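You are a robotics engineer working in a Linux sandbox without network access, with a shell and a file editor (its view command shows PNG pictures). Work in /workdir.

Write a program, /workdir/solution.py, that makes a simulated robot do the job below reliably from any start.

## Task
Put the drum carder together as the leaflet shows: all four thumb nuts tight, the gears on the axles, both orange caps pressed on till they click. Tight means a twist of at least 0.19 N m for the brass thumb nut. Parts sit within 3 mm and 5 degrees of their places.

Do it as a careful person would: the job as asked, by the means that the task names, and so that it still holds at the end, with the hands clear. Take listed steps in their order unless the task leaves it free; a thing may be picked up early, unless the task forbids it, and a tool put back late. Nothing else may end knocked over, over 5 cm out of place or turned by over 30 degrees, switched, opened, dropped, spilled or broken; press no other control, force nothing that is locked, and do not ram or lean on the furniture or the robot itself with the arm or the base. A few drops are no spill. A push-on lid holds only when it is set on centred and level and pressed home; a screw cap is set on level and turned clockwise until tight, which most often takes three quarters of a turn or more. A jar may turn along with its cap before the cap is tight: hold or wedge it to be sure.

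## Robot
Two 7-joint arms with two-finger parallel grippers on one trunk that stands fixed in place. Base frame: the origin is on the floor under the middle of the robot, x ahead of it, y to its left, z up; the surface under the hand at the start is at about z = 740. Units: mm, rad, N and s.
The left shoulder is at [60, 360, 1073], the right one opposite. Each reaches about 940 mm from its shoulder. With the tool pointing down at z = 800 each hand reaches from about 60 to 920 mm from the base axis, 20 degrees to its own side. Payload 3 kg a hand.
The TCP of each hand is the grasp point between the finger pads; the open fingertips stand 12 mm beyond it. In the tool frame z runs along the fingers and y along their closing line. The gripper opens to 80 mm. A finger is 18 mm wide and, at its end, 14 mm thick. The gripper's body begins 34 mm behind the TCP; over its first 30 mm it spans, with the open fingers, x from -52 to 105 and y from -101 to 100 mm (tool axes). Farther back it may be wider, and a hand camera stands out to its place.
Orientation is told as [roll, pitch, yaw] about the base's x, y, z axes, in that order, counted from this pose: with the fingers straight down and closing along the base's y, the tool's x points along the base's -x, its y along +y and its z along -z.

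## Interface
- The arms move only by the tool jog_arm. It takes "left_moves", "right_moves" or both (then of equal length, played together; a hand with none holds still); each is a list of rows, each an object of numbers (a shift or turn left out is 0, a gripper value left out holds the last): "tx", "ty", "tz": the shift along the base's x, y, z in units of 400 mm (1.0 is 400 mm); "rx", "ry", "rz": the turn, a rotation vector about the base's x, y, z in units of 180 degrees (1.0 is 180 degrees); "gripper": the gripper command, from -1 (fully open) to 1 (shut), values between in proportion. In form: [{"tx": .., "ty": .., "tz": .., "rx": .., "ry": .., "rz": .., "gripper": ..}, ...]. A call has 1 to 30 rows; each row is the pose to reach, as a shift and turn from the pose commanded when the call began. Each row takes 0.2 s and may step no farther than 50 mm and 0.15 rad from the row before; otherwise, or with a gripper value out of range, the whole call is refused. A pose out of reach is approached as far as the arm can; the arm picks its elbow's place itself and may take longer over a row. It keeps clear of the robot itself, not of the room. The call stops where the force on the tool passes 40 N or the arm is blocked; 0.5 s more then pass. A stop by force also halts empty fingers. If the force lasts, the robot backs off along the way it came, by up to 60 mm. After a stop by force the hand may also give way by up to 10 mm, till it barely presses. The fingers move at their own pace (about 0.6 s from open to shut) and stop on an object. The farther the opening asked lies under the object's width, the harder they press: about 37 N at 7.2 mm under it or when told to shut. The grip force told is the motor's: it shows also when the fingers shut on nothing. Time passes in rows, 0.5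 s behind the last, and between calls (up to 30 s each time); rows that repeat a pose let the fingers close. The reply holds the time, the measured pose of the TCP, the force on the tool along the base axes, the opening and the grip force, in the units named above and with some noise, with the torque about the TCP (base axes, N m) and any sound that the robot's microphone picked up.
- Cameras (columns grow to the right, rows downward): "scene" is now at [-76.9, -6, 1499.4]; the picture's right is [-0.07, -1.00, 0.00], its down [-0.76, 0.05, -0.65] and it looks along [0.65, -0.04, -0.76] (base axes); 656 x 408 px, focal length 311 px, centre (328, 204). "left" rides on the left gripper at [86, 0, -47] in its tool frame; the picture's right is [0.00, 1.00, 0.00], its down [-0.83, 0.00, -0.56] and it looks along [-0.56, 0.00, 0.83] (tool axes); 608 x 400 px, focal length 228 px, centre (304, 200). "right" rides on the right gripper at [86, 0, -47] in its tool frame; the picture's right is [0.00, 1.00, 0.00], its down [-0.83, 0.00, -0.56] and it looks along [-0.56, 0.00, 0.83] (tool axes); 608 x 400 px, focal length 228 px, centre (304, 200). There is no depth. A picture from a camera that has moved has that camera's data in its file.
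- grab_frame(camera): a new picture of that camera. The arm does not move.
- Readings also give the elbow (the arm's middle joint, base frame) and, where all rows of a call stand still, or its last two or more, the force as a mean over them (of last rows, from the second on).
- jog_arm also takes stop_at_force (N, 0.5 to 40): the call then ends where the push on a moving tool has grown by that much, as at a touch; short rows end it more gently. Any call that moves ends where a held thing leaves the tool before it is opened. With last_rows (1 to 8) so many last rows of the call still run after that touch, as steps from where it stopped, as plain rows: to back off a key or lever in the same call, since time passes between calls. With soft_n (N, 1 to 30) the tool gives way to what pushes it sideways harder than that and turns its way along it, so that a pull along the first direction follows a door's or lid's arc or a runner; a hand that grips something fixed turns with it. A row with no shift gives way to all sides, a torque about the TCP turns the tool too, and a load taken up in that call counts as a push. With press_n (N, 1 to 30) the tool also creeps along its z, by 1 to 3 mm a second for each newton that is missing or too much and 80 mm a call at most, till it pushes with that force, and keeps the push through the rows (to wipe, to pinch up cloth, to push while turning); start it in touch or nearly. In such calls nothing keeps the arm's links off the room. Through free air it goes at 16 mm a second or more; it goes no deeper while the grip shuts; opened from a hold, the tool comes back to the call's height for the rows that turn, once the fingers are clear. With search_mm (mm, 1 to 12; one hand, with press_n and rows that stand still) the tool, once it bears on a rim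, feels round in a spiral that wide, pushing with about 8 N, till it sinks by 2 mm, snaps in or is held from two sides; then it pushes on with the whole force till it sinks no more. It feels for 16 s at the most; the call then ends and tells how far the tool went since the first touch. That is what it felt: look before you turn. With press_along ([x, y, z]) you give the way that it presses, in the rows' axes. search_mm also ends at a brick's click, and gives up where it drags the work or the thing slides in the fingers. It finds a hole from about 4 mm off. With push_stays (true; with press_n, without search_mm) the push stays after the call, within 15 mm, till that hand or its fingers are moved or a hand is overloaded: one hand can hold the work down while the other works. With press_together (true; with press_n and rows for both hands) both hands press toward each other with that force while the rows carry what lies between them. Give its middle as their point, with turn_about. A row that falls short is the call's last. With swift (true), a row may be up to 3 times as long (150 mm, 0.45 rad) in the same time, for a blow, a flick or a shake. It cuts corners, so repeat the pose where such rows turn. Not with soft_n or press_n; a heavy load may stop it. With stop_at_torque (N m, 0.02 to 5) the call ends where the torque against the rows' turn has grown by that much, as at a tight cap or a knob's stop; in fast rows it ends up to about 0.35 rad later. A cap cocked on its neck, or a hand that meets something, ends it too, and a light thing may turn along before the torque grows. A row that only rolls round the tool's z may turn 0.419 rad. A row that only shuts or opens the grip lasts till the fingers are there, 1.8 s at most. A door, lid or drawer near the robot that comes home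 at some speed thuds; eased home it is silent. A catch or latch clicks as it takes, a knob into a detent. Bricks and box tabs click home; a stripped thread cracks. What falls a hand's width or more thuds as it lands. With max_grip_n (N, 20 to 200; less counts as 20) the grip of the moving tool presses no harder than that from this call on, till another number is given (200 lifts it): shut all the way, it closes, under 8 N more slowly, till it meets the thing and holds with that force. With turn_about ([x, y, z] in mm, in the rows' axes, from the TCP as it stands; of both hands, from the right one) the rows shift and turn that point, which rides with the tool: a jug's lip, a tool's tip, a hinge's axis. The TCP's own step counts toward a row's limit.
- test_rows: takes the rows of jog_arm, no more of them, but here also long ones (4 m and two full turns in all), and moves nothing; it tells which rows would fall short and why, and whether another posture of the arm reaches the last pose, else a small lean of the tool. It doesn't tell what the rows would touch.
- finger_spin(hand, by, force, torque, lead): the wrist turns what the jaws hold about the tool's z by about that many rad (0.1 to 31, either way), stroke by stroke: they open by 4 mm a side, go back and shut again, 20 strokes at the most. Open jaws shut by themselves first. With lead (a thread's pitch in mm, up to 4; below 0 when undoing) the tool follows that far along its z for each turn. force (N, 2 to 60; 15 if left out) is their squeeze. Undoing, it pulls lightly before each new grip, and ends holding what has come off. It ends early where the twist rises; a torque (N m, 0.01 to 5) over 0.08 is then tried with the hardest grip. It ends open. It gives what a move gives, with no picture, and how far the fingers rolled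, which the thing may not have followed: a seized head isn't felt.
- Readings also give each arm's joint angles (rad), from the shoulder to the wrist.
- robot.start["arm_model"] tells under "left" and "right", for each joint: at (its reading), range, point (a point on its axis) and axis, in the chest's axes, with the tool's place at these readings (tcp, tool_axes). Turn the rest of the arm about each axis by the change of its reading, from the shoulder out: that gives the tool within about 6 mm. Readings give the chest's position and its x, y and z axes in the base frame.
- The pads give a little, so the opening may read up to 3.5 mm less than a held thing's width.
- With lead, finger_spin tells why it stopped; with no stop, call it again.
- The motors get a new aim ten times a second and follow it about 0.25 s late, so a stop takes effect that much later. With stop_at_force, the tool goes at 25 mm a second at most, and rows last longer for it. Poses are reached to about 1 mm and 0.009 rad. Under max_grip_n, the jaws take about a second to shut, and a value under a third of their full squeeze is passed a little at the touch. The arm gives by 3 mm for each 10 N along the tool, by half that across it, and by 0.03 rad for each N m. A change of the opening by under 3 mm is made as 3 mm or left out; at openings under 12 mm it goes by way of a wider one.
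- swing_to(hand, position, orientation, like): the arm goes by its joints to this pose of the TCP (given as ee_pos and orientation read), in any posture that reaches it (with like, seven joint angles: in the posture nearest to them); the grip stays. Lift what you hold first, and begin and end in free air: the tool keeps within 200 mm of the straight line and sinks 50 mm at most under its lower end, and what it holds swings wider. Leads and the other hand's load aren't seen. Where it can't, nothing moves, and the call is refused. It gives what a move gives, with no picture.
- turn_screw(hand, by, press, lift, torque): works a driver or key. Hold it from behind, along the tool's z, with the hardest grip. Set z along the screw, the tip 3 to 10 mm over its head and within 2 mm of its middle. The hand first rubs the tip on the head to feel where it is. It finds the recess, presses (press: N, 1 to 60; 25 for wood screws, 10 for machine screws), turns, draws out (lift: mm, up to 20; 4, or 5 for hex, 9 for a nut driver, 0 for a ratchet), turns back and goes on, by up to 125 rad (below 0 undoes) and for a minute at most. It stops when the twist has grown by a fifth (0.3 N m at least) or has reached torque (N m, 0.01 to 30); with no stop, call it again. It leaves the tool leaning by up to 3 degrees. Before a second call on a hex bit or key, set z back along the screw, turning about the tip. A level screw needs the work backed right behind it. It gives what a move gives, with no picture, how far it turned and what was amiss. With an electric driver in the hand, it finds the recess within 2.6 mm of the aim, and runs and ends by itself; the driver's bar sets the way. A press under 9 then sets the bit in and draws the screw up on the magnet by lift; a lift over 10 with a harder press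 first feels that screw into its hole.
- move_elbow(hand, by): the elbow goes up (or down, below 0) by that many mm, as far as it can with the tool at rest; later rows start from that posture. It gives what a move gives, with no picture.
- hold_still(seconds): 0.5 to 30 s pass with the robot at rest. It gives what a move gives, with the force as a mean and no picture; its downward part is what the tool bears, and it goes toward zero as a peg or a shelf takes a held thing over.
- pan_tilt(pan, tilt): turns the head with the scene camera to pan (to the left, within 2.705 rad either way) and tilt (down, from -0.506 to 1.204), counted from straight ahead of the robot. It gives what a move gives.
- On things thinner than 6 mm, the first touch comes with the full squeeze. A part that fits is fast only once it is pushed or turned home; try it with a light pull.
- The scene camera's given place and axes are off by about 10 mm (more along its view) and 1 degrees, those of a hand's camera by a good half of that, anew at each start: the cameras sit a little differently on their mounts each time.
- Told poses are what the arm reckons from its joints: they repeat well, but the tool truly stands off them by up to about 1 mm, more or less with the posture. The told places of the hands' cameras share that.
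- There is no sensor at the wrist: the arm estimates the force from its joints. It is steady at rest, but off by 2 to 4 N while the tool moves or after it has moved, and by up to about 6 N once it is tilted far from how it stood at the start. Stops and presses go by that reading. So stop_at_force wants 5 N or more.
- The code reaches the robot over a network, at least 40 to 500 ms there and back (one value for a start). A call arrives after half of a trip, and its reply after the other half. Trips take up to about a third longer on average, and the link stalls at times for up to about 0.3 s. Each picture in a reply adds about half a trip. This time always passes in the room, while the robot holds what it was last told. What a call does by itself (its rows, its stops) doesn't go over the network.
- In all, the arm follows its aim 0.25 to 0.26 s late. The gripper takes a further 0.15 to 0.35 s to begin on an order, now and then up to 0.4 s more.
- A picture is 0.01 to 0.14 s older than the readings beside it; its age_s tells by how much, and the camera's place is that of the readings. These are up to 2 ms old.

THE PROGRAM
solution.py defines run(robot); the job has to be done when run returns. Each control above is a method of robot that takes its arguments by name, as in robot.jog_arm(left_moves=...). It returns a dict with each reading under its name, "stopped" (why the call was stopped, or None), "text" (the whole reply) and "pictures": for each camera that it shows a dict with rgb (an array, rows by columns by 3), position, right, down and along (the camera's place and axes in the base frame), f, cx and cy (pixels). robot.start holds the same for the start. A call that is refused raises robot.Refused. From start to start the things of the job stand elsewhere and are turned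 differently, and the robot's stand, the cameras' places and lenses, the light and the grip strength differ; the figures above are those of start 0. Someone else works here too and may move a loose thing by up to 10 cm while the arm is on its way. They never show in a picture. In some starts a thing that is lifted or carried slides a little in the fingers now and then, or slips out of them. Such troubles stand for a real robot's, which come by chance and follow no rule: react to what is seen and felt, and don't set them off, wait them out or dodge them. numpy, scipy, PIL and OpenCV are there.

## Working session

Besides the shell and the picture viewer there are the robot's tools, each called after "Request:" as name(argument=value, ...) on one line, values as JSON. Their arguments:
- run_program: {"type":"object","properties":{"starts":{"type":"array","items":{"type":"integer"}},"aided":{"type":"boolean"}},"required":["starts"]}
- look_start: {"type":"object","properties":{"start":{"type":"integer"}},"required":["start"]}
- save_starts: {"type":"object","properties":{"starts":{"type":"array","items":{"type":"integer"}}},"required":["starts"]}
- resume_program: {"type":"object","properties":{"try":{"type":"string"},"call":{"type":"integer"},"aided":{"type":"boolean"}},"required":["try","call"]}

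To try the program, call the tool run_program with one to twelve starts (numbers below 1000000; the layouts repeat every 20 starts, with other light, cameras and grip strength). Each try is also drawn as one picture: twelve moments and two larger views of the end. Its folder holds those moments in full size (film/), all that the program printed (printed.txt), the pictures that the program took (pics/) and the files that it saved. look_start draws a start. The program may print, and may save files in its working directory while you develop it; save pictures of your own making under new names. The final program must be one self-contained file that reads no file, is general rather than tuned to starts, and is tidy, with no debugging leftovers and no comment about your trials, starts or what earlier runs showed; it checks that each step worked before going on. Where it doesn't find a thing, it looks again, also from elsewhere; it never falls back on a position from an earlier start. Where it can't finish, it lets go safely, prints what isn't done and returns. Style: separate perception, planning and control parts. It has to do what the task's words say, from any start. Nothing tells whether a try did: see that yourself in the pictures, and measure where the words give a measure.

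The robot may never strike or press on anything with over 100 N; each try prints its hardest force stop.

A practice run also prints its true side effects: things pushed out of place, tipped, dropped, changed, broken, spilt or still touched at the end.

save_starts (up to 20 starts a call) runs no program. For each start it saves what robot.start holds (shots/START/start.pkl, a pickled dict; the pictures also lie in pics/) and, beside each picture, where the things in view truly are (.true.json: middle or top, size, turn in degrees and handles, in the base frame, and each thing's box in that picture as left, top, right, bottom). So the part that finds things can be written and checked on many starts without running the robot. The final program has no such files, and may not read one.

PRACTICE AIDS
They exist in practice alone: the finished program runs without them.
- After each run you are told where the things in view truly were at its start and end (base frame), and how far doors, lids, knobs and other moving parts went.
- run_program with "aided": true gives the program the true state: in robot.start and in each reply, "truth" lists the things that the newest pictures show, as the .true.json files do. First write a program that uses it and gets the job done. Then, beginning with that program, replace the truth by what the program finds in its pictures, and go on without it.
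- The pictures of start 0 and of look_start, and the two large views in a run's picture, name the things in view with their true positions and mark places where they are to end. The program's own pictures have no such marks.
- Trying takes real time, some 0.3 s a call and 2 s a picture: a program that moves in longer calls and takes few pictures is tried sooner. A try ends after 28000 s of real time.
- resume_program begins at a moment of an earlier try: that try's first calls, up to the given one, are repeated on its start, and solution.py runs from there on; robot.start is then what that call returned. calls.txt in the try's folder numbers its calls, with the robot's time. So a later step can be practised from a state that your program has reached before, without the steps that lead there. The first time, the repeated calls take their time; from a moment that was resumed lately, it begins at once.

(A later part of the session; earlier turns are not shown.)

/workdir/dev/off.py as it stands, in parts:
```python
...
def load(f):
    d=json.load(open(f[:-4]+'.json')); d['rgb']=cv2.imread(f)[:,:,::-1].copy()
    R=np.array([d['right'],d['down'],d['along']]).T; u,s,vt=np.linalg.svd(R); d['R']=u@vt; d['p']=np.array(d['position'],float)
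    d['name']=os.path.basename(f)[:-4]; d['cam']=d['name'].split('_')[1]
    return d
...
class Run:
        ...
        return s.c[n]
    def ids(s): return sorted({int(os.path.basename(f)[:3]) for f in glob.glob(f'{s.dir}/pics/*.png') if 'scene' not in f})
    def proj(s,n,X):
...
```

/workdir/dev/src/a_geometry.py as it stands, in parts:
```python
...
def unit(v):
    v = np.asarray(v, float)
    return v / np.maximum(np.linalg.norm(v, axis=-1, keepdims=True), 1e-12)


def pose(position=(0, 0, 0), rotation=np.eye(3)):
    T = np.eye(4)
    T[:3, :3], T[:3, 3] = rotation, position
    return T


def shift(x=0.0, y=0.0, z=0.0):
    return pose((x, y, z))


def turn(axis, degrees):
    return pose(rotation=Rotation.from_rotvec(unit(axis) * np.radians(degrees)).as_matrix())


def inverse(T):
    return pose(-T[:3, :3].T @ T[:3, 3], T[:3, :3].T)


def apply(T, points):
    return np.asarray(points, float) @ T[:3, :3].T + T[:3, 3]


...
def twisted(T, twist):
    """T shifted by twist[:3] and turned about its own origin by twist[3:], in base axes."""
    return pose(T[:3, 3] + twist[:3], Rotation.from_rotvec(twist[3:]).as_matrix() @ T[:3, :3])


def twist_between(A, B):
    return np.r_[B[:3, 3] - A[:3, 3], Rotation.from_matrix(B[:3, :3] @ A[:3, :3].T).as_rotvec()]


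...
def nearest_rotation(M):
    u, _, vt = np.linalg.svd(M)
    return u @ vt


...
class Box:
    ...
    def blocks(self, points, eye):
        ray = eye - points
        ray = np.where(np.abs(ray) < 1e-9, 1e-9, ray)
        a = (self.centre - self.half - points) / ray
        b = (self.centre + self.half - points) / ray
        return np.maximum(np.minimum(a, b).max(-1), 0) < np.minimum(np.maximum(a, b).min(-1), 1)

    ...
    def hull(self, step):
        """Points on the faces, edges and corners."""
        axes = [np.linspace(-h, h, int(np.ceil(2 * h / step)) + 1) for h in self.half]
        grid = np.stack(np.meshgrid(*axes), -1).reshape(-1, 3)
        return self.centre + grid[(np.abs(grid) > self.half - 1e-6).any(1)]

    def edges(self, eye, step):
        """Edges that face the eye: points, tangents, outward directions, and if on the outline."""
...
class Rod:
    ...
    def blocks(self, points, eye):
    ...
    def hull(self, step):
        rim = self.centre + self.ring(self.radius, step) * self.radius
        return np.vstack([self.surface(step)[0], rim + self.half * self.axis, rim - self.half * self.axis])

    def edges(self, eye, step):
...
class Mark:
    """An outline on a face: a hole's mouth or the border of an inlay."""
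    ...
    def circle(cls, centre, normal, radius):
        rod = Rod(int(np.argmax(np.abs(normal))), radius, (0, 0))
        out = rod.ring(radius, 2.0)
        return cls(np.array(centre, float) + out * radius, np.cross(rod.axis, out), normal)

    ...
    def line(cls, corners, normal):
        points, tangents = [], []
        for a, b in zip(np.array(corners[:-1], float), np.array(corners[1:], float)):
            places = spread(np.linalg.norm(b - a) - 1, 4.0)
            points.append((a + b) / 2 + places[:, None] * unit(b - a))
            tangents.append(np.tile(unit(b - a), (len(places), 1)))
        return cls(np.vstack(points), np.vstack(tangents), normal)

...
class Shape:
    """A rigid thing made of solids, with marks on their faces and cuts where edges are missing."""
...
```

View /workdir/pics/a.png

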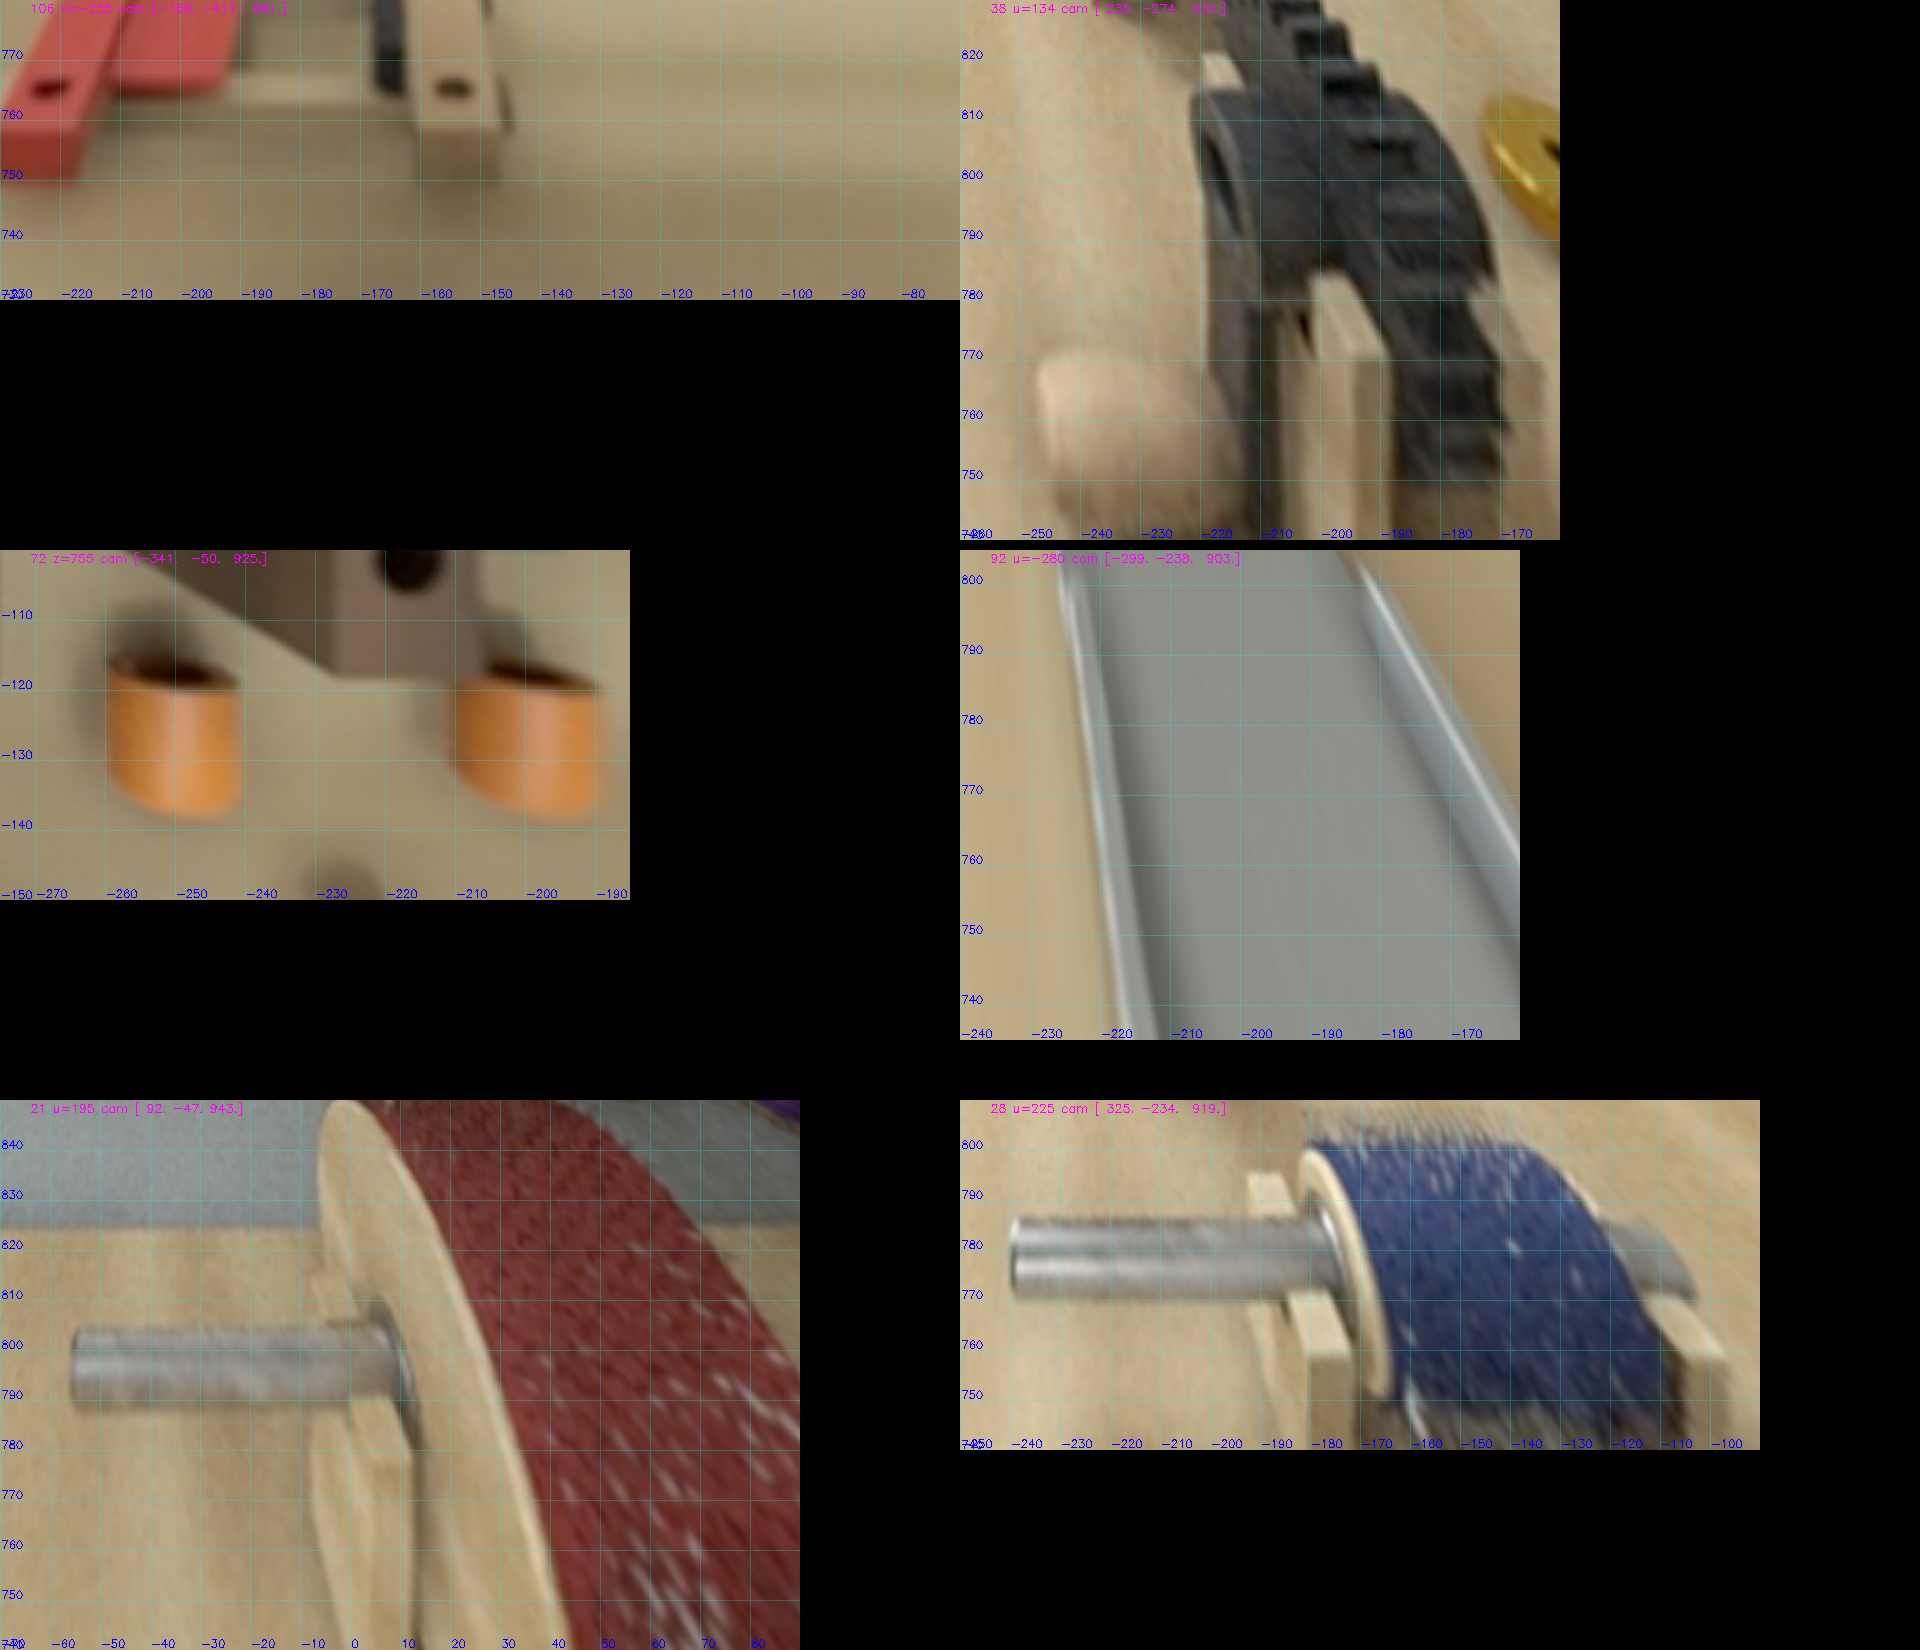

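```bash
cd /workdir && cat > dev/src/b_models.py <<'EOF'


# =====================================================================================
# The kit and the hand. The carder's frame lies on top of the base, amid the four studs:
# x runs from the chute to the brush, y from the front to the back, z up. Every part is
# described as it stands in the finished carder, about an origin of its own.
# =====================================================================================

UP, DOWN = (0, 0, 1), (0, 0, -1)
STUD_X, STUD_Y, STUD_TOP = 76.0, 34.0, 104.0
PIN_X, PIN_Y, PIN_TOP = -104.0, 13.0, 12.0
BASE_THICKNESS = 16.0
WALL_TOP, RAIL_TOP, BAR_TOP = 62.0, 76.0, 86.0
SMALL_AXLE_X, LARGE_AXLE_X, AXLE_Z, AXLE_TIP = -51.0, 18.0, 56.5, -92.0
NOTCH, NOTCH_DEPTH = 5.4, 10.5


def base_shape(D={}):
    g = lambda k, v: D.get(k, v)
    x0, x1, y, t = g('x0', -123.0), g('x1', 121.0), g('y', 52.0), g('t', BASE_THICKNESS)
    solids = [Box((x0, x1), (-y, y), (-t, 0), "wood")]
    solids += [Rod(2, g('r', 2.9), (0, g('top', STUD_TOP)), (sx * g('sx', STUD_X), sy * g('sy', STUD_Y), 0), "steel", ends=(1,))
               for sx, sy in itertools.product((-1, 1), (-1, 1))]
    solids += [Rod(2, g('pr', 2.9), (0, g('pt', PIN_TOP)), (g('px', PIN_X), sy * g('py', PIN_Y), 0), "steel", ends=(1,)) for sy in (-1, 1)]
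    a, b, c, d = g('a', -36.0), g('b', 34.0), g('c', -14.0), g('d', -2.0)
    label = Mark.line([(a, -y, c), (b, -y, c), (b, -y, d), (a, -y, d), (a, -y, c)], (0, -1, 0))
    return Shape(solids, [label], step=5.0)


def holes(places, top, bottom, radius=3.5):
    return [Mark.circle((x, y, z), normal, radius) for x, y in places for z, normal in ((top, UP), (bottom, DOWN))]


def wall_shape(D={}):
    g = lambda k, v: D.get(k, v)
    l, t, h = g('l', 88), g('t', 7), g('h', 31)
    n, nd = g('n', NOTCH), g('nd', NOTCH_DEPTH)
    marks, cuts = holes([(-g('hx', STUD_X), 0), (g('hx', STUD_X), 0)], h, -h, g('hr', 3.5)), []
    for x in (g('x1', SMALL_AXLE_X), g('x2', LARGE_AXLE_X)):
        cuts.append(Box((x - n, x + n), (-8, 8), (h - nd, h + 1)))
        marks += [Mark.line([(x + s * n, -t, h), (x + s * n, t, h)], UP) for s in (-1, 1)]
        w, d = g('w', 11.5), g('d', 19)
        marks += [Mark.line([(x - w, s * t, h), (x - w, s * t, h - d), (x + w, s * t, h - d), (x + w, s * t, h)], (0, s, 0))
                  for s in (-1, 1)]
    return Shape([Box((-l, l), (-t, t), (-h, h), "walnut")], marks, cuts)


def rail_shape(D={}):
    g = lambda k, v: D.get(k, v)
    l, t, h = g('l', 88), g('t', 7), g('h', 7)
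    return Shape([Box((-l, l), (-t, t), (-h, h), "green")], holes([(-g('hx', STUD_X), 0), (g('hx', STUD_X), 0)], h, -h, g('hr', 3.5)))


def guard_shape(D={}):
    g = lambda k, v: D.get(k, v)
    t, l, h = g('t', 7), g('l', 44), g('h', 5)
    return Shape([Box((-t, t), (-l, l), (-h, h), "red"), Box((t, g('px', 28)), (-g('py', 25), g('py', 25)), (-h, g('pz', -2)), "red")],
                 holes([(0, -g('hy', STUD_Y)), (0, g('hy', STUD_Y))], h, -h, g('hr', 3.5)))


def brush_shape(D={}):
    g = lambda k, v: D.get(k, v)
    t, l, h = g('t', 7), g('l', 44), g('h', 5)
    return Shape([Box((-t, t), (-l, l), (-h, h), "wood"), Box((g('px', -14), -t), (-g('py', 23), g('py', 23)), (g('p0', -4), g('p1', 3)), "black")],
                 holes([(0, -g('hy', STUD_Y)), (0, g('hy', STUD_Y))], h, -h, g('hr', 3.5)))


def chute_shape(D={}):
    g = lambda k, v: D.get(k, v)
    bx, by, z0, z1, z2 = g('bx', 14), g('by', 21), g('z0', 32), g('z1', 34), g('z2', 44)
    x0, x1, x2, y = g('x0', -20), g('x1', 38), g('x2', 20), g('y', 25)
    return Shape([Box((-bx, bx), (-by, by), (0, z0), "wood"), Box((x0, x1), (-y, y), (z0, z1), "steel"),
                  Box((x0, x2), (-y, -y + 1.5), (z1, z2), "steel"), Box((x0, x2), (y - 1.5, y), (z1, z2), "steel")], step=3.0)


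def drum_shape(radius, colour, D={}):
    g = lambda k, v: D.get(k, v)
    return Shape([Rod(1, g('r', radius), (-g('w', 25), g('w', 25)), colour=colour), Rod(1, g('r2', radius - 2), (-g('w2', 26), g('w2', 26)), colour="wood"),
                  Rod(1, g('ar', 5), (g('a0', AXLE_TIP), -26), colour="steel", ends=(-1,)), Rod(1, g('ar', 5), (26, g('a1', 41)), colour="steel", ends=(1,))], step=3.0)


def gear_shape(radius, colour, D={}, crank=False):
    g = lambda k, v: D.get(k, v)
    h0, h1 = g('h0', -18), g('h1', 18)
    solids = [Rod(1, g('r', radius), (-g('t', 5), g('t', 5)), colour=colour), Rod(1, g('hr', 10.5), (h0, -5), colour=colour, ends=(-1,)),
              Rod(1, g('hr', 10.5), (5, h1), colour=colour, ends=(1,))]
    if crank:
        solids += [Box((-g('ax', 7), g('ax', 7)), (h0, g('ay', -12)), (g('az', -45), -8), colour),
                   Rod(1, g('kr', 6), (g('ky', -48), h0), (0, 0, g('kz', -39)), "wood", ends=(-1,))]
    return Shape(solids, [Mark.circle((0, h0, 0), (0, -1, 0), g('br', 5.4)), Mark.circle((0, h1, 0), (0, 1, 0), g('br', 5.4))], step=3.0)


def nut_shape(D={}):
    g = lambda k, v: D.get(k, v)
    h = g('h', 7)
    return Shape([Rod(2, g('r', 13), (-h, h), colour="brass")], holes([(0, 0)], h, -h, g('hr', 3.3)), step=2.5)


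def cap_shape(D={}):
    g = lambda k, v: D.get(k, v)
    h = g('h', 8.5)
    return Shape([Rod(1, g('r', 9), (-h, h), colour="orange")], [Mark.circle((0, h, 0), (0, 1, 0), g('hr', 5.3))], step=2.0)


def finger_shape(width):
    """Both fingers in the tool frame."""
    solids = []
    for s in (-1, 1):
        inner = width / 2
        solids += [Box((-9, 9), (s * inner, s * (inner + 14)), (-6, 12)),
                   Box((-9.5, 9.5), (s * (inner + 7), s * (inner + 20)), (-14, -6)),
                   Box((-10, 10), (s * (inner + 11), s * (inner + 25)), (-22, -14)),
                   Box((-10.5, 10.5), (s * (inner + 8), s * (inner + 26)), (-34, -22))]
    return Shape(solids)
EOF
cat > dev/src/c_edges.py <<'EOF'


# =====================================================================================
# Perception: cameras
# =====================================================================================

class Camera:
    """How a camera truly sits, as a shift and turn from its told place, in its own axes."""

    def __init__(self):
        self.error = np.zeros(6)


class View:
    """One picture, with the place of its camera and of the hand that carries it."""

    def __init__(self, picture, camera, tool=None, width=80.0):
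        self.rgb = np.asarray(picture["rgb"], np.uint8)
        self.told = pose(picture["position"], nearest_rotation(
            np.column_stack([picture["right"], picture["down"], picture["along"]])))
        self.f, self.centre = float(picture["f"]), np.array([picture["cx"], picture["cy"]]) - 0.5
        self.size = np.array(self.rgb.shape[1::-1])
        self.camera, self.tool, self.width = camera, tool, width
        self.cache = {}

    def frame(self, error=None):
        error = self.camera.error if error is None else error
        return self.told @ pose(error[:3], Rotation.from_rotvec(error[3:]).as_matrix())

    @property
    def eye(self):
        return self.frame()[:3, 3]

    def project(self, points):
        """Pixels and depths of points in the base frame."""
        T = self.frame()
        local = (np.asarray(points, float) - T[:3, 3]) @ T[:3, :3]
        depth = local[..., 2]
        return self.centre + self.f * local[..., :2] / np.maximum(depth, 1.0)[..., None], depth

    def rays(self, pixels, error=None):
        flat = (np.asarray(pixels, float) - self.centre) / self.f
        return unit(np.concatenate([flat, np.ones_like(flat[..., :1])], -1) @ self.frame(error)[:3, :3].T)

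    def at_height(self, pixels, z):
        rays = self.rays(pixels)
        return self.eye + rays * ((z - self.eye[2]) / np.minimum(rays[..., 2], -1e-3))[..., None]

    def contains(self, pixels, depth, margin=3):
        return (depth > 20) & ((pixels >= margin) & (pixels < self.size - 1 - margin)).all(-1)

    def remembered(self, name, make):
        if name not in self.cache:
            self.cache[name] = make()
        return self.cache[name]

    @property
    def tones(self):
        """Brightness and two colour differences, lightly smoothed, for finding edges."""
        def make():
            root = np.sqrt(self.rgb.astype(np.float32) + 12)
            r, g, b = cv2.split(root * (10 / np.median(root)))
            return cv2.merge([cv2.GaussianBlur((r + g + b) / 3, (0, 0), 0.5),
                              cv2.GaussianBlur(r - g, (0, 0), 0.7), cv2.GaussianBlur((r + g) / 2 - b, (0, 0), 0.7) * 0.7])
        return self.remembered("tones", make)

    @property
    def own_hand(self):
        """True where the picture shows the fingers or the gripper's body."""
        def make():
            mask = np.zeros(self.rgb.shape[:2], np.uint8)
            if self.tool is not None:
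                for solid in finger_shape(self.width).solids + [Box((-21, 21), (-101, 101), (-36, -34))]:
                    pixels, _ = self.project(apply(self.tool, solid.hull(300.0)))
                    cv2.fillConvexPoly(mask, cv2.convexHull(np.round(pixels).astype(np.int32)), 1)
                mask = cv2.dilate(mask, np.ones((9, 9), np.uint8))
            return mask > 0
        return self.remembered("hand", make)

    def shows(self, points, others=()):
        """Which points lie in the picture, hidden neither by the hand nor by the others."""
        pixels, depth = self.project(points)
        shown = self.contains(pixels, depth)
        columns, rows = np.round(pixels[shown]).astype(int).T
        shown[shown] = ~self.own_hand[rows, columns]
        eye = self.eye
        for shape, T in others:
            if shown.any():
                back = inverse(T)
                shown[shown] = ~shape.blocks(apply(back, points[shown]), apply(back, eye))
        return shown


def sample(image, pixels):
    flat = pixels.reshape(-1, 2).astype(np.float32)
    padded = np.resize(flat, (-(-len(flat) // 256) * 256, 2)).reshape(-1, 256, 2)
    values = cv2.remap(image, padded[..., 0], padded[..., 1], cv2.INTER_LINEAR, borderMode=cv2.BORDER_REPLICATE)
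    return values.reshape((-1,) + image.shape[2:])[:len(flat)].reshape(pixels.shape[:-1] + image.shape[2:])


# =====================================================================================
# Perception: fitting a shape to the edges in the pictures
# =====================================================================================

class EdgeSearch:
    """The picture's edges that lie near a shape's edges, searched across each of them."""
    PEAKS, STRIDE, FAINT = 4, 0.5, 0.14

    def __init__(self, view, shape, T, others, reach):
        rows = shape.edges(apply(inverse(T), view.eye))
        points = apply(T, rows[:, :3])
        lifted = points + 0.6 * rows[:, 6:9] @ T[:3, :3].T
        pixels, _ = view.project(points)
        along = view.project(points + 0.5 * rows[:, 3:6] @ T[:3, :3].T)[0] - pixels
        keep = view.shows(lifted, others) & (np.linalg.norm(along, axis=1) > 0.08)
        self.view, self.local, self.pixels = view, rows[keep, :3], pixels[keep]
        if not keep.any():
            return
        along = unit(along[keep])
        self.across = np.column_stack([-along[:, 1], along[:, 0]])
        steps = np.arange(-reach - 1.5, reach + 1.6, self.STRIDE)
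        grid = (self.pixels[:, None, None] + steps[:, None, None] * self.across[:, None, None]
                + np.array([-1.6, -0.8, 0, 0.8, 1.6])[:, None] * along[:, None, None])
        profile = sample(view.tones, grid).mean(2)
        slope = np.linalg.norm(profile[:, 3:] - profile[:, :-3], axis=2) / (3 * self.STRIDE)
        left, middle, right = slope[:, :-2], slope[:, 1:-1], slope[:, 2:]
        places = (steps[2:-3] + self.STRIDE / 2
                  + self.STRIDE * np.clip(0.5 * (right - left) / np.maximum(2 * middle - left - right, 1e-6), -1, 1))
        height = np.where((middle >= left) & (middle > right), middle, 0)
        best = np.argsort(-height, 1)[:, :self.PEAKS]
        height = np.take_along_axis(height, best, 1)
        self.places = np.take_along_axis(places, best, 1)
        self.strength = height ** 2 / (height ** 2 + self.FAINT ** 2) * np.sqrt(height / (height[:, :1] + 1e-6))

    def misfit(self, T, blur, local=None):
        """Distance of each sample to its likely edge, its weight, and its derivative by a twist of T."""
        points = apply(T, self.local if local is None else local)
        pixels, depth = self.view.project(points)
        away = self.places - ((pixels - self.pixels) * self.across).sum(1)[:, None]
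        belief = self.strength * np.exp(-0.5 * (away / blur) ** 2)
        total = belief.sum(1)
        flat = (pixels - self.view.centre) / self.view.f
        push = np.column_stack([self.across, -(self.across * flat).sum(1)]) * (self.view.f / depth)[:, None]
        push = push @ self.view.frame()[:3, :3].T
        return ((belief * away).sum(1) / (total + 1e-9), total / (total + 0.25),
                np.hstack([push, np.cross(points - T[:3, 3], push)]))


@dataclass
class Fit:
    pose: np.ndarray
    score: float
    count: int
    spread: np.ndarray


def fit_edges(shape, start, views, others=(), slack=(5, 5, 5, 5, 5, 5), reaches=(5, 3, 2), expected=None):
    """The pose near start at which the shape's edges match the pictures best.

    slack is how far the pose may lie from the expected one (mm and degrees along the base axes).
    The score is the share of the edges that were found, between 0 and 1."""
    stiffness = np.diag(1 / (np.array(slack, float) * np.r_[1, 1, 1, np.radians([1, 1, 1])]) ** 2)
    expected = start if expected is None else expected
    T, searches, normal = start, [], stiffness
    for reach in reaches:
        searches = [s for s in (EdgeSearch(v, shape, T, others, reach) for v in views) if len(s.local)]
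        if not searches:
            return Fit(start, 0.0, 0, np.array(slack, float))
        for blur in np.geomspace(0.6 * reach, max(0.3 * reach, 0.7), 5):
            away, weight, change = (np.concatenate(x) for x in zip(*(s.misfit(T, blur) for s in searches)))
            weighted = change * weight[:, None]
            normal = weighted.T @ change + stiffness
            T = twisted(T, np.linalg.solve(normal, weighted.T @ away + stiffness @ twist_between(T, expected)))
    weight = np.concatenate([s.misfit(T, 0.7)[1] for s in searches])
    doubt = np.sqrt(np.diag(np.linalg.inv(normal)))
    return Fit(T, float(weight.mean() / 0.8), len(weight), np.r_[doubt[:3], np.degrees(doubt[3:])])
EOF
cat > dev/tools.py <<'EOF'
import glob,json,pickle,os,sys
SRC=sorted(glob.glob('/workdir/dev/src/*.py'))
exec(compile(''.join(open(f).read() for f in SRC),'all','exec'),globals())
np.set_printoptions(precision=2,suppress=True,linewidth=170)
CAM0=pose((86,0,-47),nearest_rotation(np.array([[0,1,0],[-.8271,0,-.562],[-.562,0,.8271]]).T))
def old_views(run,herun='runs/005_start0'):
    he=pickle.load(open(herun+'/he.pkl','rb')); cams={}
    for c in ('left','right'): cams[c]=Camera(); cams[c].error=he[c,6]
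    V={}
    for f in sorted(glob.glob(run+'/pics/*.png')):
        n,c=os.path.basename(f)[:-4].split('_')
        if c=='scene' or n=='000': continue
        d=json.load(open(f[:-4]+'.json')); d['rgb']=cv2.imread(f)[:,:,::-1].copy()
        v=View(d,cams[c]); v.tool=v.told@inverse(CAM0); v.name=f'{n}{c[0]}'; V[int(n)]=v
    return V
def overlay(v,items,sc=3,pad=14,others=(),crop=True,size=None,flip=True):
    pts=[]
    for shape,T in items:
        rows=shape.edges(apply(inverse(T),v.eye)); P=apply(T,rows[:,:3]); k=v.shows(P+0.6*rows[:,6:9]@T[:3,:3].T,list(others)+[i for i in items if i[1] is not T]); pts.append(v.project(P[k])[0])
    a=np.vstack(pts) if pts else np.zeros((0,2))
    lo,hi=(np.maximum(a.min(0)-pad,0).astype(int),np.minimum(a.max(0)+pad,v.size).astype(int)) if crop and len(a) else (np.zeros(2,int),v.size)
    im=v.rgb[lo[1]:hi[1],lo[0]:hi[0]]
    if size: sc=min(size[0]/im.shape[1],size[1]/im.shape[0])
    im=cv2.resize(im,None,fx=sc,fy=sc,interpolation=cv2.INTER_CUBIC); im=(255*(im/255.)**0.8).astype(np.uint8)
    for k,p in enumerate(pts):
        for q in (p-lo+.5)*sc-.5: cv2.circle(im,tuple(np.round(q*8).astype(int)),int(8*min(1.2,0.4*sc)),[(0,255,255),(255,0,255),(255,255,0),(0,255,0)][k%4],-1,cv2.LINE_AA,3)
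    if flip: im=im[::-1,::-1].copy()
    cv2.putText(im,str(getattr(v,'name','')),(3,12),0,.45,(255,255,0),1)
    return im
def sheet(ims,cols,out='/workdir/pics/a.png'):
    h=max(i.shape[0] for i in ims); w=max(i.shape[1] for i in ims); rows=(len(ims)+cols-1)//cols
    S=np.zeros((rows*h,cols*w,3),np.uint8)
    for k,i in enumerate(ims): S[k//cols*h:k//cols*h+i.shape[0],k%cols*w:k%cols*w+i.shape[1]]=i
    cv2.imwrite(out,S[:,:,::-1])
def show(T):
    return f"{np.round(T[:3,3],2)} zyx {np.round(Rotation.from_matrix(T[:3,:3]).as_euler('ZYX',degrees=True),2)}"
def fit_dims(make,D,items,others=()):
    """items: list of (T, views). Gauss-Newton over poses and dimensions."""
    D=dict(D); keys=list(D); Ts=[T for T,_ in items]
    for it,reach in enumerate((4,3,2,2,2,2)):
        sh=make(D); J=[];r=[];w=[]
        for n,(_,views) in enumerate(items):
            T=Ts[n]=fit_edges(sh,Ts[n],views,others,reaches=(reach,)).pose
            for v in views:
                s=EdgeSearch(v,sh,T,others,reach)
                if not len(s.local): continue
                away,wt,ch=s.misfit(T,max(.7,reach*.35)); eye=apply(inverse(T),v.eye); Jd=np.zeros((len(away),len(keys)))
                from scipy.spatial import cKDTree
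                for k,key in enumerate(keys):
                    e=make({**D,key:D[key]+0.01}).edges(eye)[:,:3]; d,i=cKDTree(e).query(s.local); dl=np.where((d<0.03)[:,None],e[i]-s.local,0)/0.01
                    Jd[:,k]=((dl@T[:3,:3].T)*ch[:,:3]).sum(1)
                Jp=np.zeros((len(away),6*len(items))); Jp[:,6*n:6*n+6]=ch
                J.append(np.hstack([Jd,Jp])); r.append(away); w.append(wt)
        J=np.vstack(J);r=np.concatenate(r);w=np.concatenate(w)
        H=(J*w[:,None]).T@J+np.diag(np.r_[np.ones(len(keys))*.5,np.tile([.01,.01,.01,100,100,100],len(items))]); x=np.linalg.solve(H,(J*w[:,None]).T@r)
        for k,key in enumerate(keys): D[key]+=x[k]
        Ts=[twisted(T,x[len(keys)+6*n:][:6]) for n,T in enumerate(Ts)]
    sd=np.sqrt(np.diag(np.linalg.inv(H)))
    print('  '.join(f'{k}={D[k]:.2f}({sd[i]:.2f})' for i,k in enumerate(keys)),'score %.2f'%(w.mean()/.8))
    return D,Ts
K0=pose((640,-160,0))@turn(EZ,-108)
EOF
cat > /tmp/a.py <<'EOF'
exec(open('/workdir/dev/tools.py').read())
V=old_views('runs/006_start0'); vs=[V[i] for i in (3,6,8,10,13,16,18,20)]
T=K0@shift(-17.5,1,763)
f=fit_edges(base_shape(),T,vs); print(show(inverse(K0)@f.pose),f.score,f.count,f.spread)
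D,Ts=fit_dims(base_shape,dict(x0=-123,x1=121,y=52,t=16,r=2.9,top=104,sx=76,sy=34,pr=2.9,pt=12,px=-104,py=13,a=-36,b=34,c=-14,d=-2),[(f.pose,vs)])
print(show(inverse(K0)@Ts[0]),show(Ts[0]))
sheet([overlay(v,[(base_shape(D),Ts[0])],size=(640,480)) for v in vs],3)
EOF
time python3 /tmp/a.py
```

```text
[-16.58  -0.01 766.78] zyx [-0.22 -0.29 -0.01] 0.7897966568438883 3116 [0.04 0.03 0.05 0.03 0.03 0.02]
x0=-121.48(0.13)  x1=121.53(0.13)  y=51.68(0.05)  t=13.77(0.15)  r=2.86(0.02)  top=101.48(0.12)  sx=75.89(0.03)  sy=33.93(0.04)  pr=2.62(0.09)  pt=10.94(0.24)  px=-101.76(0.14)  py=12.10(0.13)  a=-36.34(0.38)  b=36.17(0.37)  c=-13.82(0.22)  d=-3.74(0.22) score 0.87
[-16.89  -0.22 767.04] zyx [-0.2   0.01 -0.05] [ 645.01 -143.87  767.04] zyx [-108.2     0.01   -0.05]
real	0m8.403s
user	0m8.625s
sys	0m0.304s
```

View /workdir/pics/a.png

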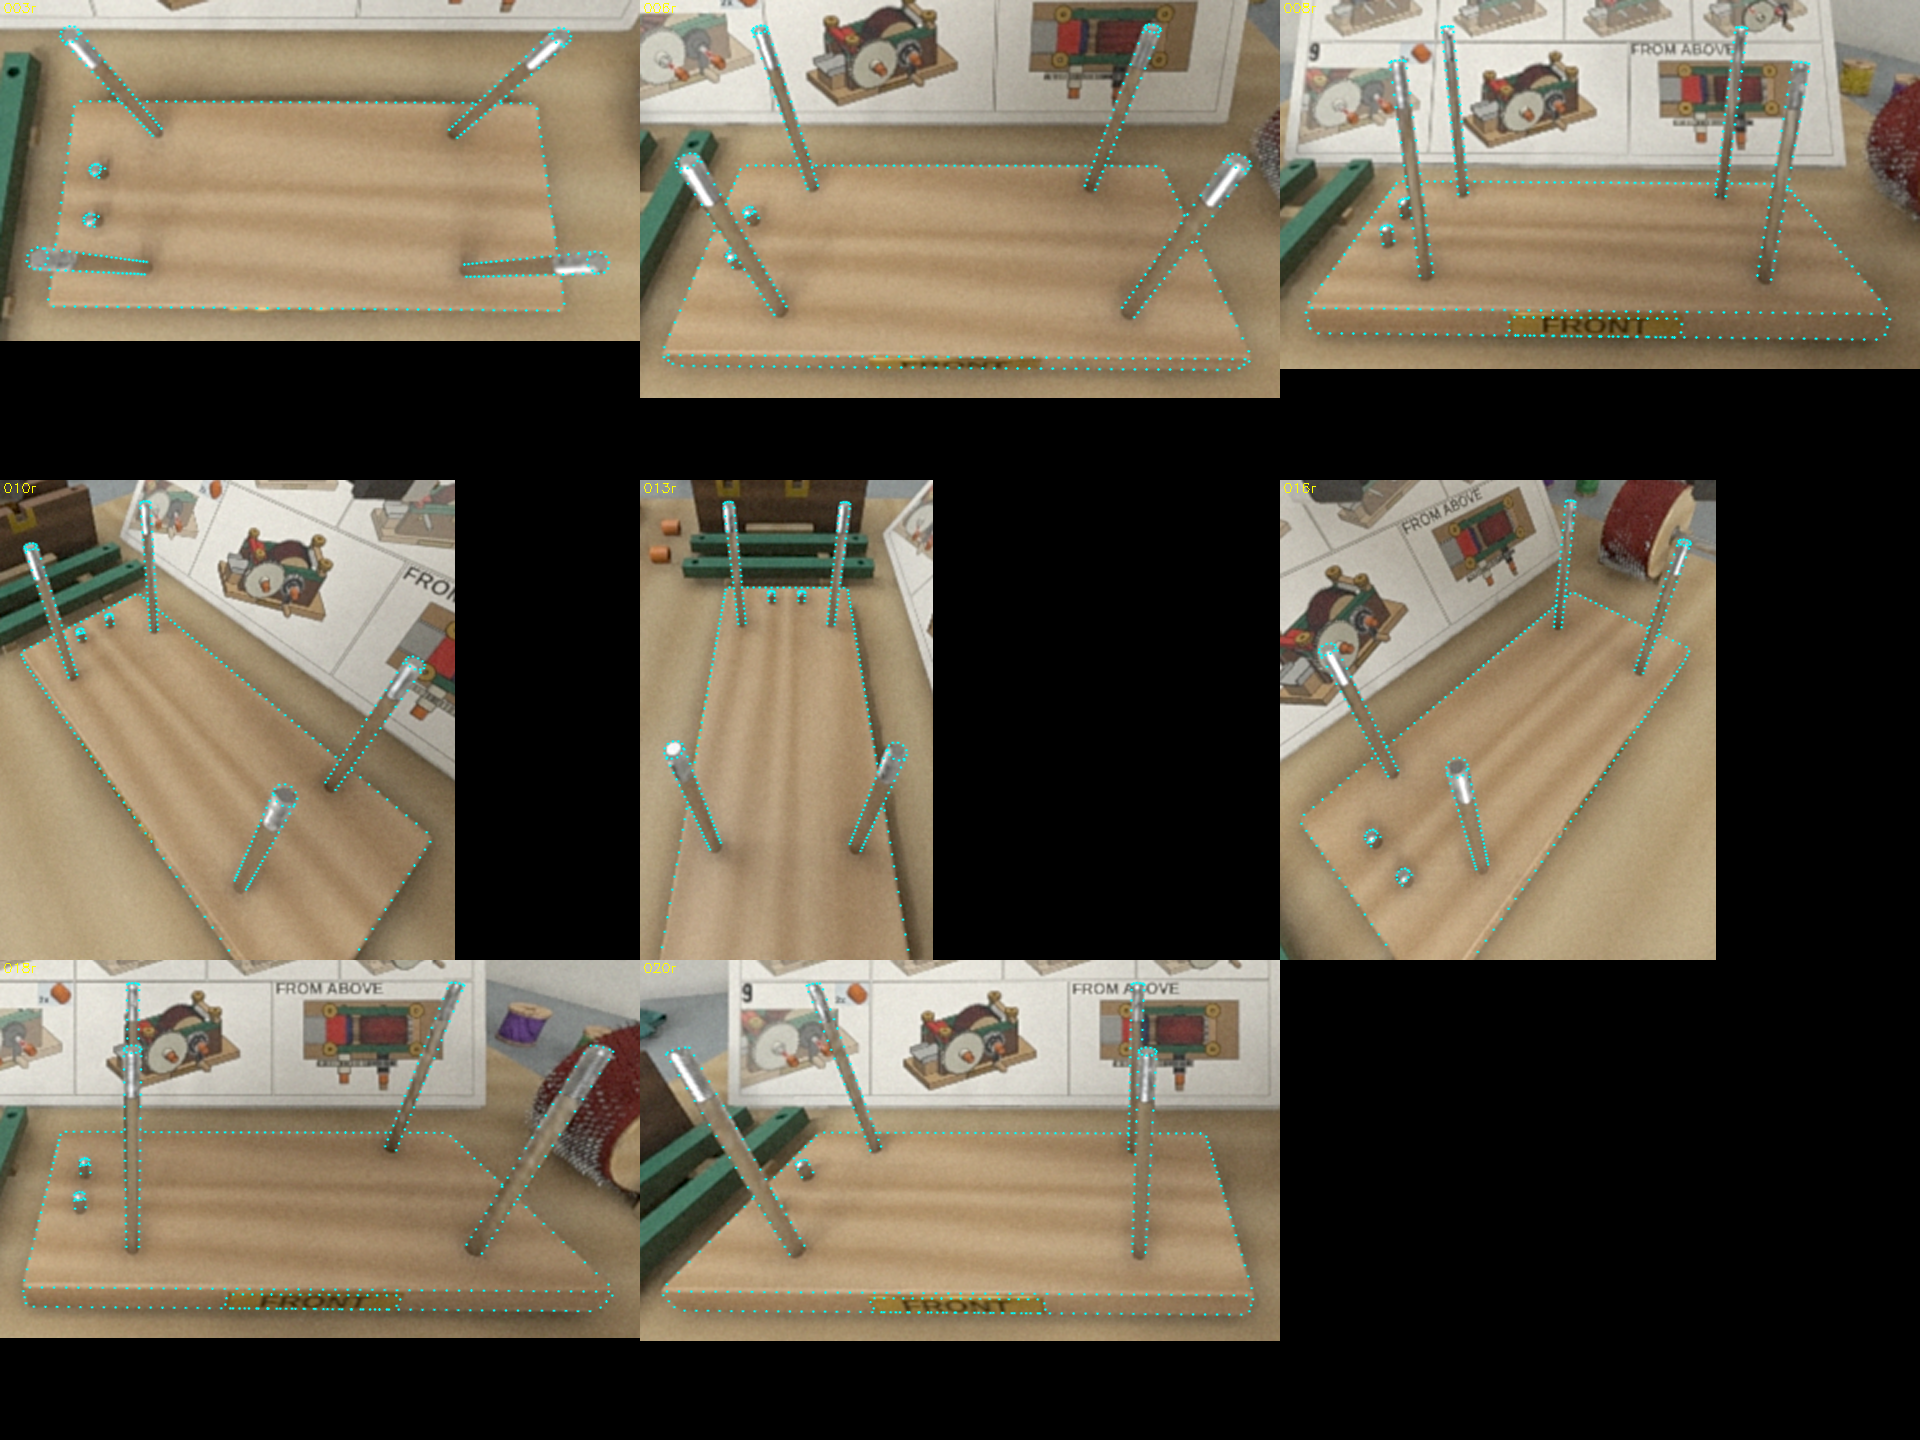

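```bash
cd /workdir; cat > /tmp/a.py <<'EOF'
exec(open('/workdir/dev/tools.py').read())
V=old_views('runs/005_start0')
def near(T,cam=None,d=260):
    return [v for v in V.values() if np.linalg.norm(v.eye-T[:3,3])<d and v.contains(*v.project(T[:3,3]),margin=30) and (cam is None or v.name[-1]==cam)]
P=lambda u,v,z,yaw=0: K0@shift(u,v,z)@turn(EZ,yaw)
jobs=[('wall',wall_shape,dict(l=88,t=7,h=31,n=5.4,hx=76,hr=3.5,x1=-51,x2=18,w=11.5,d=19),[P(-257.5,-8,781,90),P(-303.5,-8,781,90)],'l'),
('rail',rail_shape,dict(l=88,t=7,h=7,hx=76,hr=3.5),[P(-212.7,-8,761,90),P(-172.7,-8,761,90)],'l'),
('guard',guard_shape,dict(t=7,l=44,h=5,px=28,py=25,pz=-2,hy=34,hr=3.5),[P(-222,-199,759)],'l'),
('brush',brush_shape,dict(t=7,l=44,h=5,px=-14,py=23,p0=-4,p1=3,hy=34,hr=3.5),[P(-154,-199,759)],'l'),
('chute',chute_shape,dict(bx=14,by=21,z0=32,z1=34,z2=44,x0=-20,x1=38,x2=20,y=25),[P(-298,-199,747)],'l'),
('large',lambda D={}:drum_shape(42,'',D),dict(r=42,w=25,r2=40,w2=26,ar=5,a0=-92,a1=41),[P(194.5,36,797)],'r'),
('small',lambda D={}:drum_shape(16,'',D),dict(r=16,w=25,r2=14,w2=26,ar=5,a0=-92,a1=41),[P(224.2,-148,777)],'r'),
('white',lambda D={}:gear_shape(46,'',D),dict(r=46,t=5,hr=10.5,h0=-18,h1=18,br=5.4),[P(34,-199,799)],'r'),
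('black',lambda D={}:gear_shape(23,'',D,True),dict(r=23,t=5,hr=10.5,h0=-18,h1=18,br=5.4,ax=7,ay=-12,az=-45,kr=6,ky=-48,kz=-39),[P(134,-199,799)],'r'),
('cap',cap_shape,dict(r=9,h=8.5,hr=5.3),[P(-251,-125,756),P(-202,-125,756)],'l'),
('nut',nut_shape,dict(r=13,h=7,hr=3.3),[pose((419,169,747)),pose((494,-218,754))],None),
]
ims=[]
for name,mk,D,Ts,cam in jobs:
    print(name,end=': ')
    items=[(T,near(T,cam)) for T in Ts]
    oth=[(wall_shape(),P(-257.5,-8,781,90))] if name=='rail' else ()
    D,Ts=fit_dims(mk,D,items,oth)
    for T in Ts: print('    ',show(inverse(K0)@T),len(items[0][1]))
    vs=sorted(items[0][1],key=lambda v:np.linalg.norm(v.eye-Ts[0][:3,3]))[:5]
    ims+=[overlay(v,[(mk(D),Ts[0])],size=(380,300),pad=8) for v in (vs*5)[:5]]
sheet(ims[:25],5); sheet(ims[25:],5,'pics/b.png')
EOF
time python3 /tmp/a.py
```

```text
wall: l=87.40(0.09)  t=6.92(0.03)  h=30.14(0.08)  n=5.09(0.08)  hx=75.97(0.10)  hr=3.11(0.06)  x1=-50.81(0.11)  x2=18.23(0.12)  w=11.30(0.09)  d=19.43(0.20) score 0.84
     [-257.48   -7.98  781.34] zyx [89.73 -0.01 -0.07] 6
     [-303.37   -7.77  781.11] zyx [89.75  0.1  -0.1 ] 6
rail: l=87.61(0.11)  t=6.81(0.03)  h=6.66(0.07)  hx=76.10(0.10)  hr=2.98(0.06) score 0.89
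     [-212.28   -7.92  761.12] zyx [89.76  0.02  0.03] 8
     [-172.23   -8.02  761.  ] zyx [89.73  0.02 -0.93] 8
guard: t=6.91(0.04)  l=43.65(0.08)  h=4.27(0.08)  px=27.62(0.09)  py=24.55(0.09)  pz=0.36(0.22)  hy=33.99(0.07)  hr=2.96(0.05) score 0.90
     [-222.02 -198.85  759.58] zyx [-0.16 -1.61  0.09] 17
brush: t=7.02(0.04)  l=43.88(0.09)  h=4.68(0.08)  px=-13.86(0.09)  py=22.36(0.16)  p0=-2.59(0.23)  p1=2.48(0.22)  hy=34.01(0.08)  hr=2.97(0.05) score 0.88
     [-154.23 -199.13  759.33] zyx [-0.25 -0.11 -0.03] 16
chute: bx=13.80(0.08)  by=21.61(0.08)  z0=32.91(0.24)  z1=33.74(0.22)  z2=43.59(0.22)  x0=-19.63(0.12)  x1=38.16(0.12)  x2=20.37(0.15)  y=24.69(0.03) score 0.81
     [-298.03 -198.37  747.31] zyx [ 0.   -0.45  1.22] 12
large: r=40.62(0.06)  w=25.53(0.09)  r2=40.40(0.06)  w2=25.44(0.09)  ar=4.89(0.07)  a0=-91.13(0.19)  a1=41.00(1.41) score 0.78
     [194.66  35.91 796.12] zyx [-0.92 35.16 -1.28] 4
small: r=15.09(0.05)  w=25.07(0.07)  r2=14.32(0.08)  w2=25.19(0.08)  ar=4.60(0.05)  a0=-91.09(0.15)  a1=40.78(0.20) score 0.76
     [ 224.26 -148.22  776.9 ] zyx [-0.76 38.46 -0.4 ] 8
white: r=47.05(0.06)  t=5.09(0.05)  hr=11.02(0.08)  h0=-17.66(0.09)  h1=17.18(0.28)  br=4.81(0.15) score 0.80
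     [  34.29 -198.27  799.54] zyx [-0.39  7.2   0.49] 8
black: r=23.86(0.06)  t=4.94(0.05)  hr=10.52(0.06)  h0=-17.23(0.08)  h1=17.52(0.12)  br=4.79(0.13)  ax=6.40(0.09)  ay=-12.96(0.17)  az=-44.92(0.57)  kr=6.30(0.07)  ky=-47.81(0.16)  kz=-39.30(0.19) score 0.77
     [ 134.09 -198.78  799.25] zyx [-0.54 -2.2   0.53] 12
cap: r=8.13(0.05)  h=8.35(0.04)  hr=4.73(0.19) score 0.85
     [-250.8  -124.78  755.7 ] zyx [ 5.81 35.16  7.57] 15
     [-200.88 -125.02  755.67] zyx [ 4.02 37.88  6.9 ] 15
nut: r=12.65(0.04)  h=7.52(0.11)  hr=2.68(0.07) score 0.78
     [-244.48 -312.14  746.07] zyx [122.61   0.42  -1.45] 10
     [  99.78 -120.66  752.92] zyx [120.85   1.87   0.9 ] 10
real	0m26.670s
user	0m26.966s
sys	0m0.440s
```

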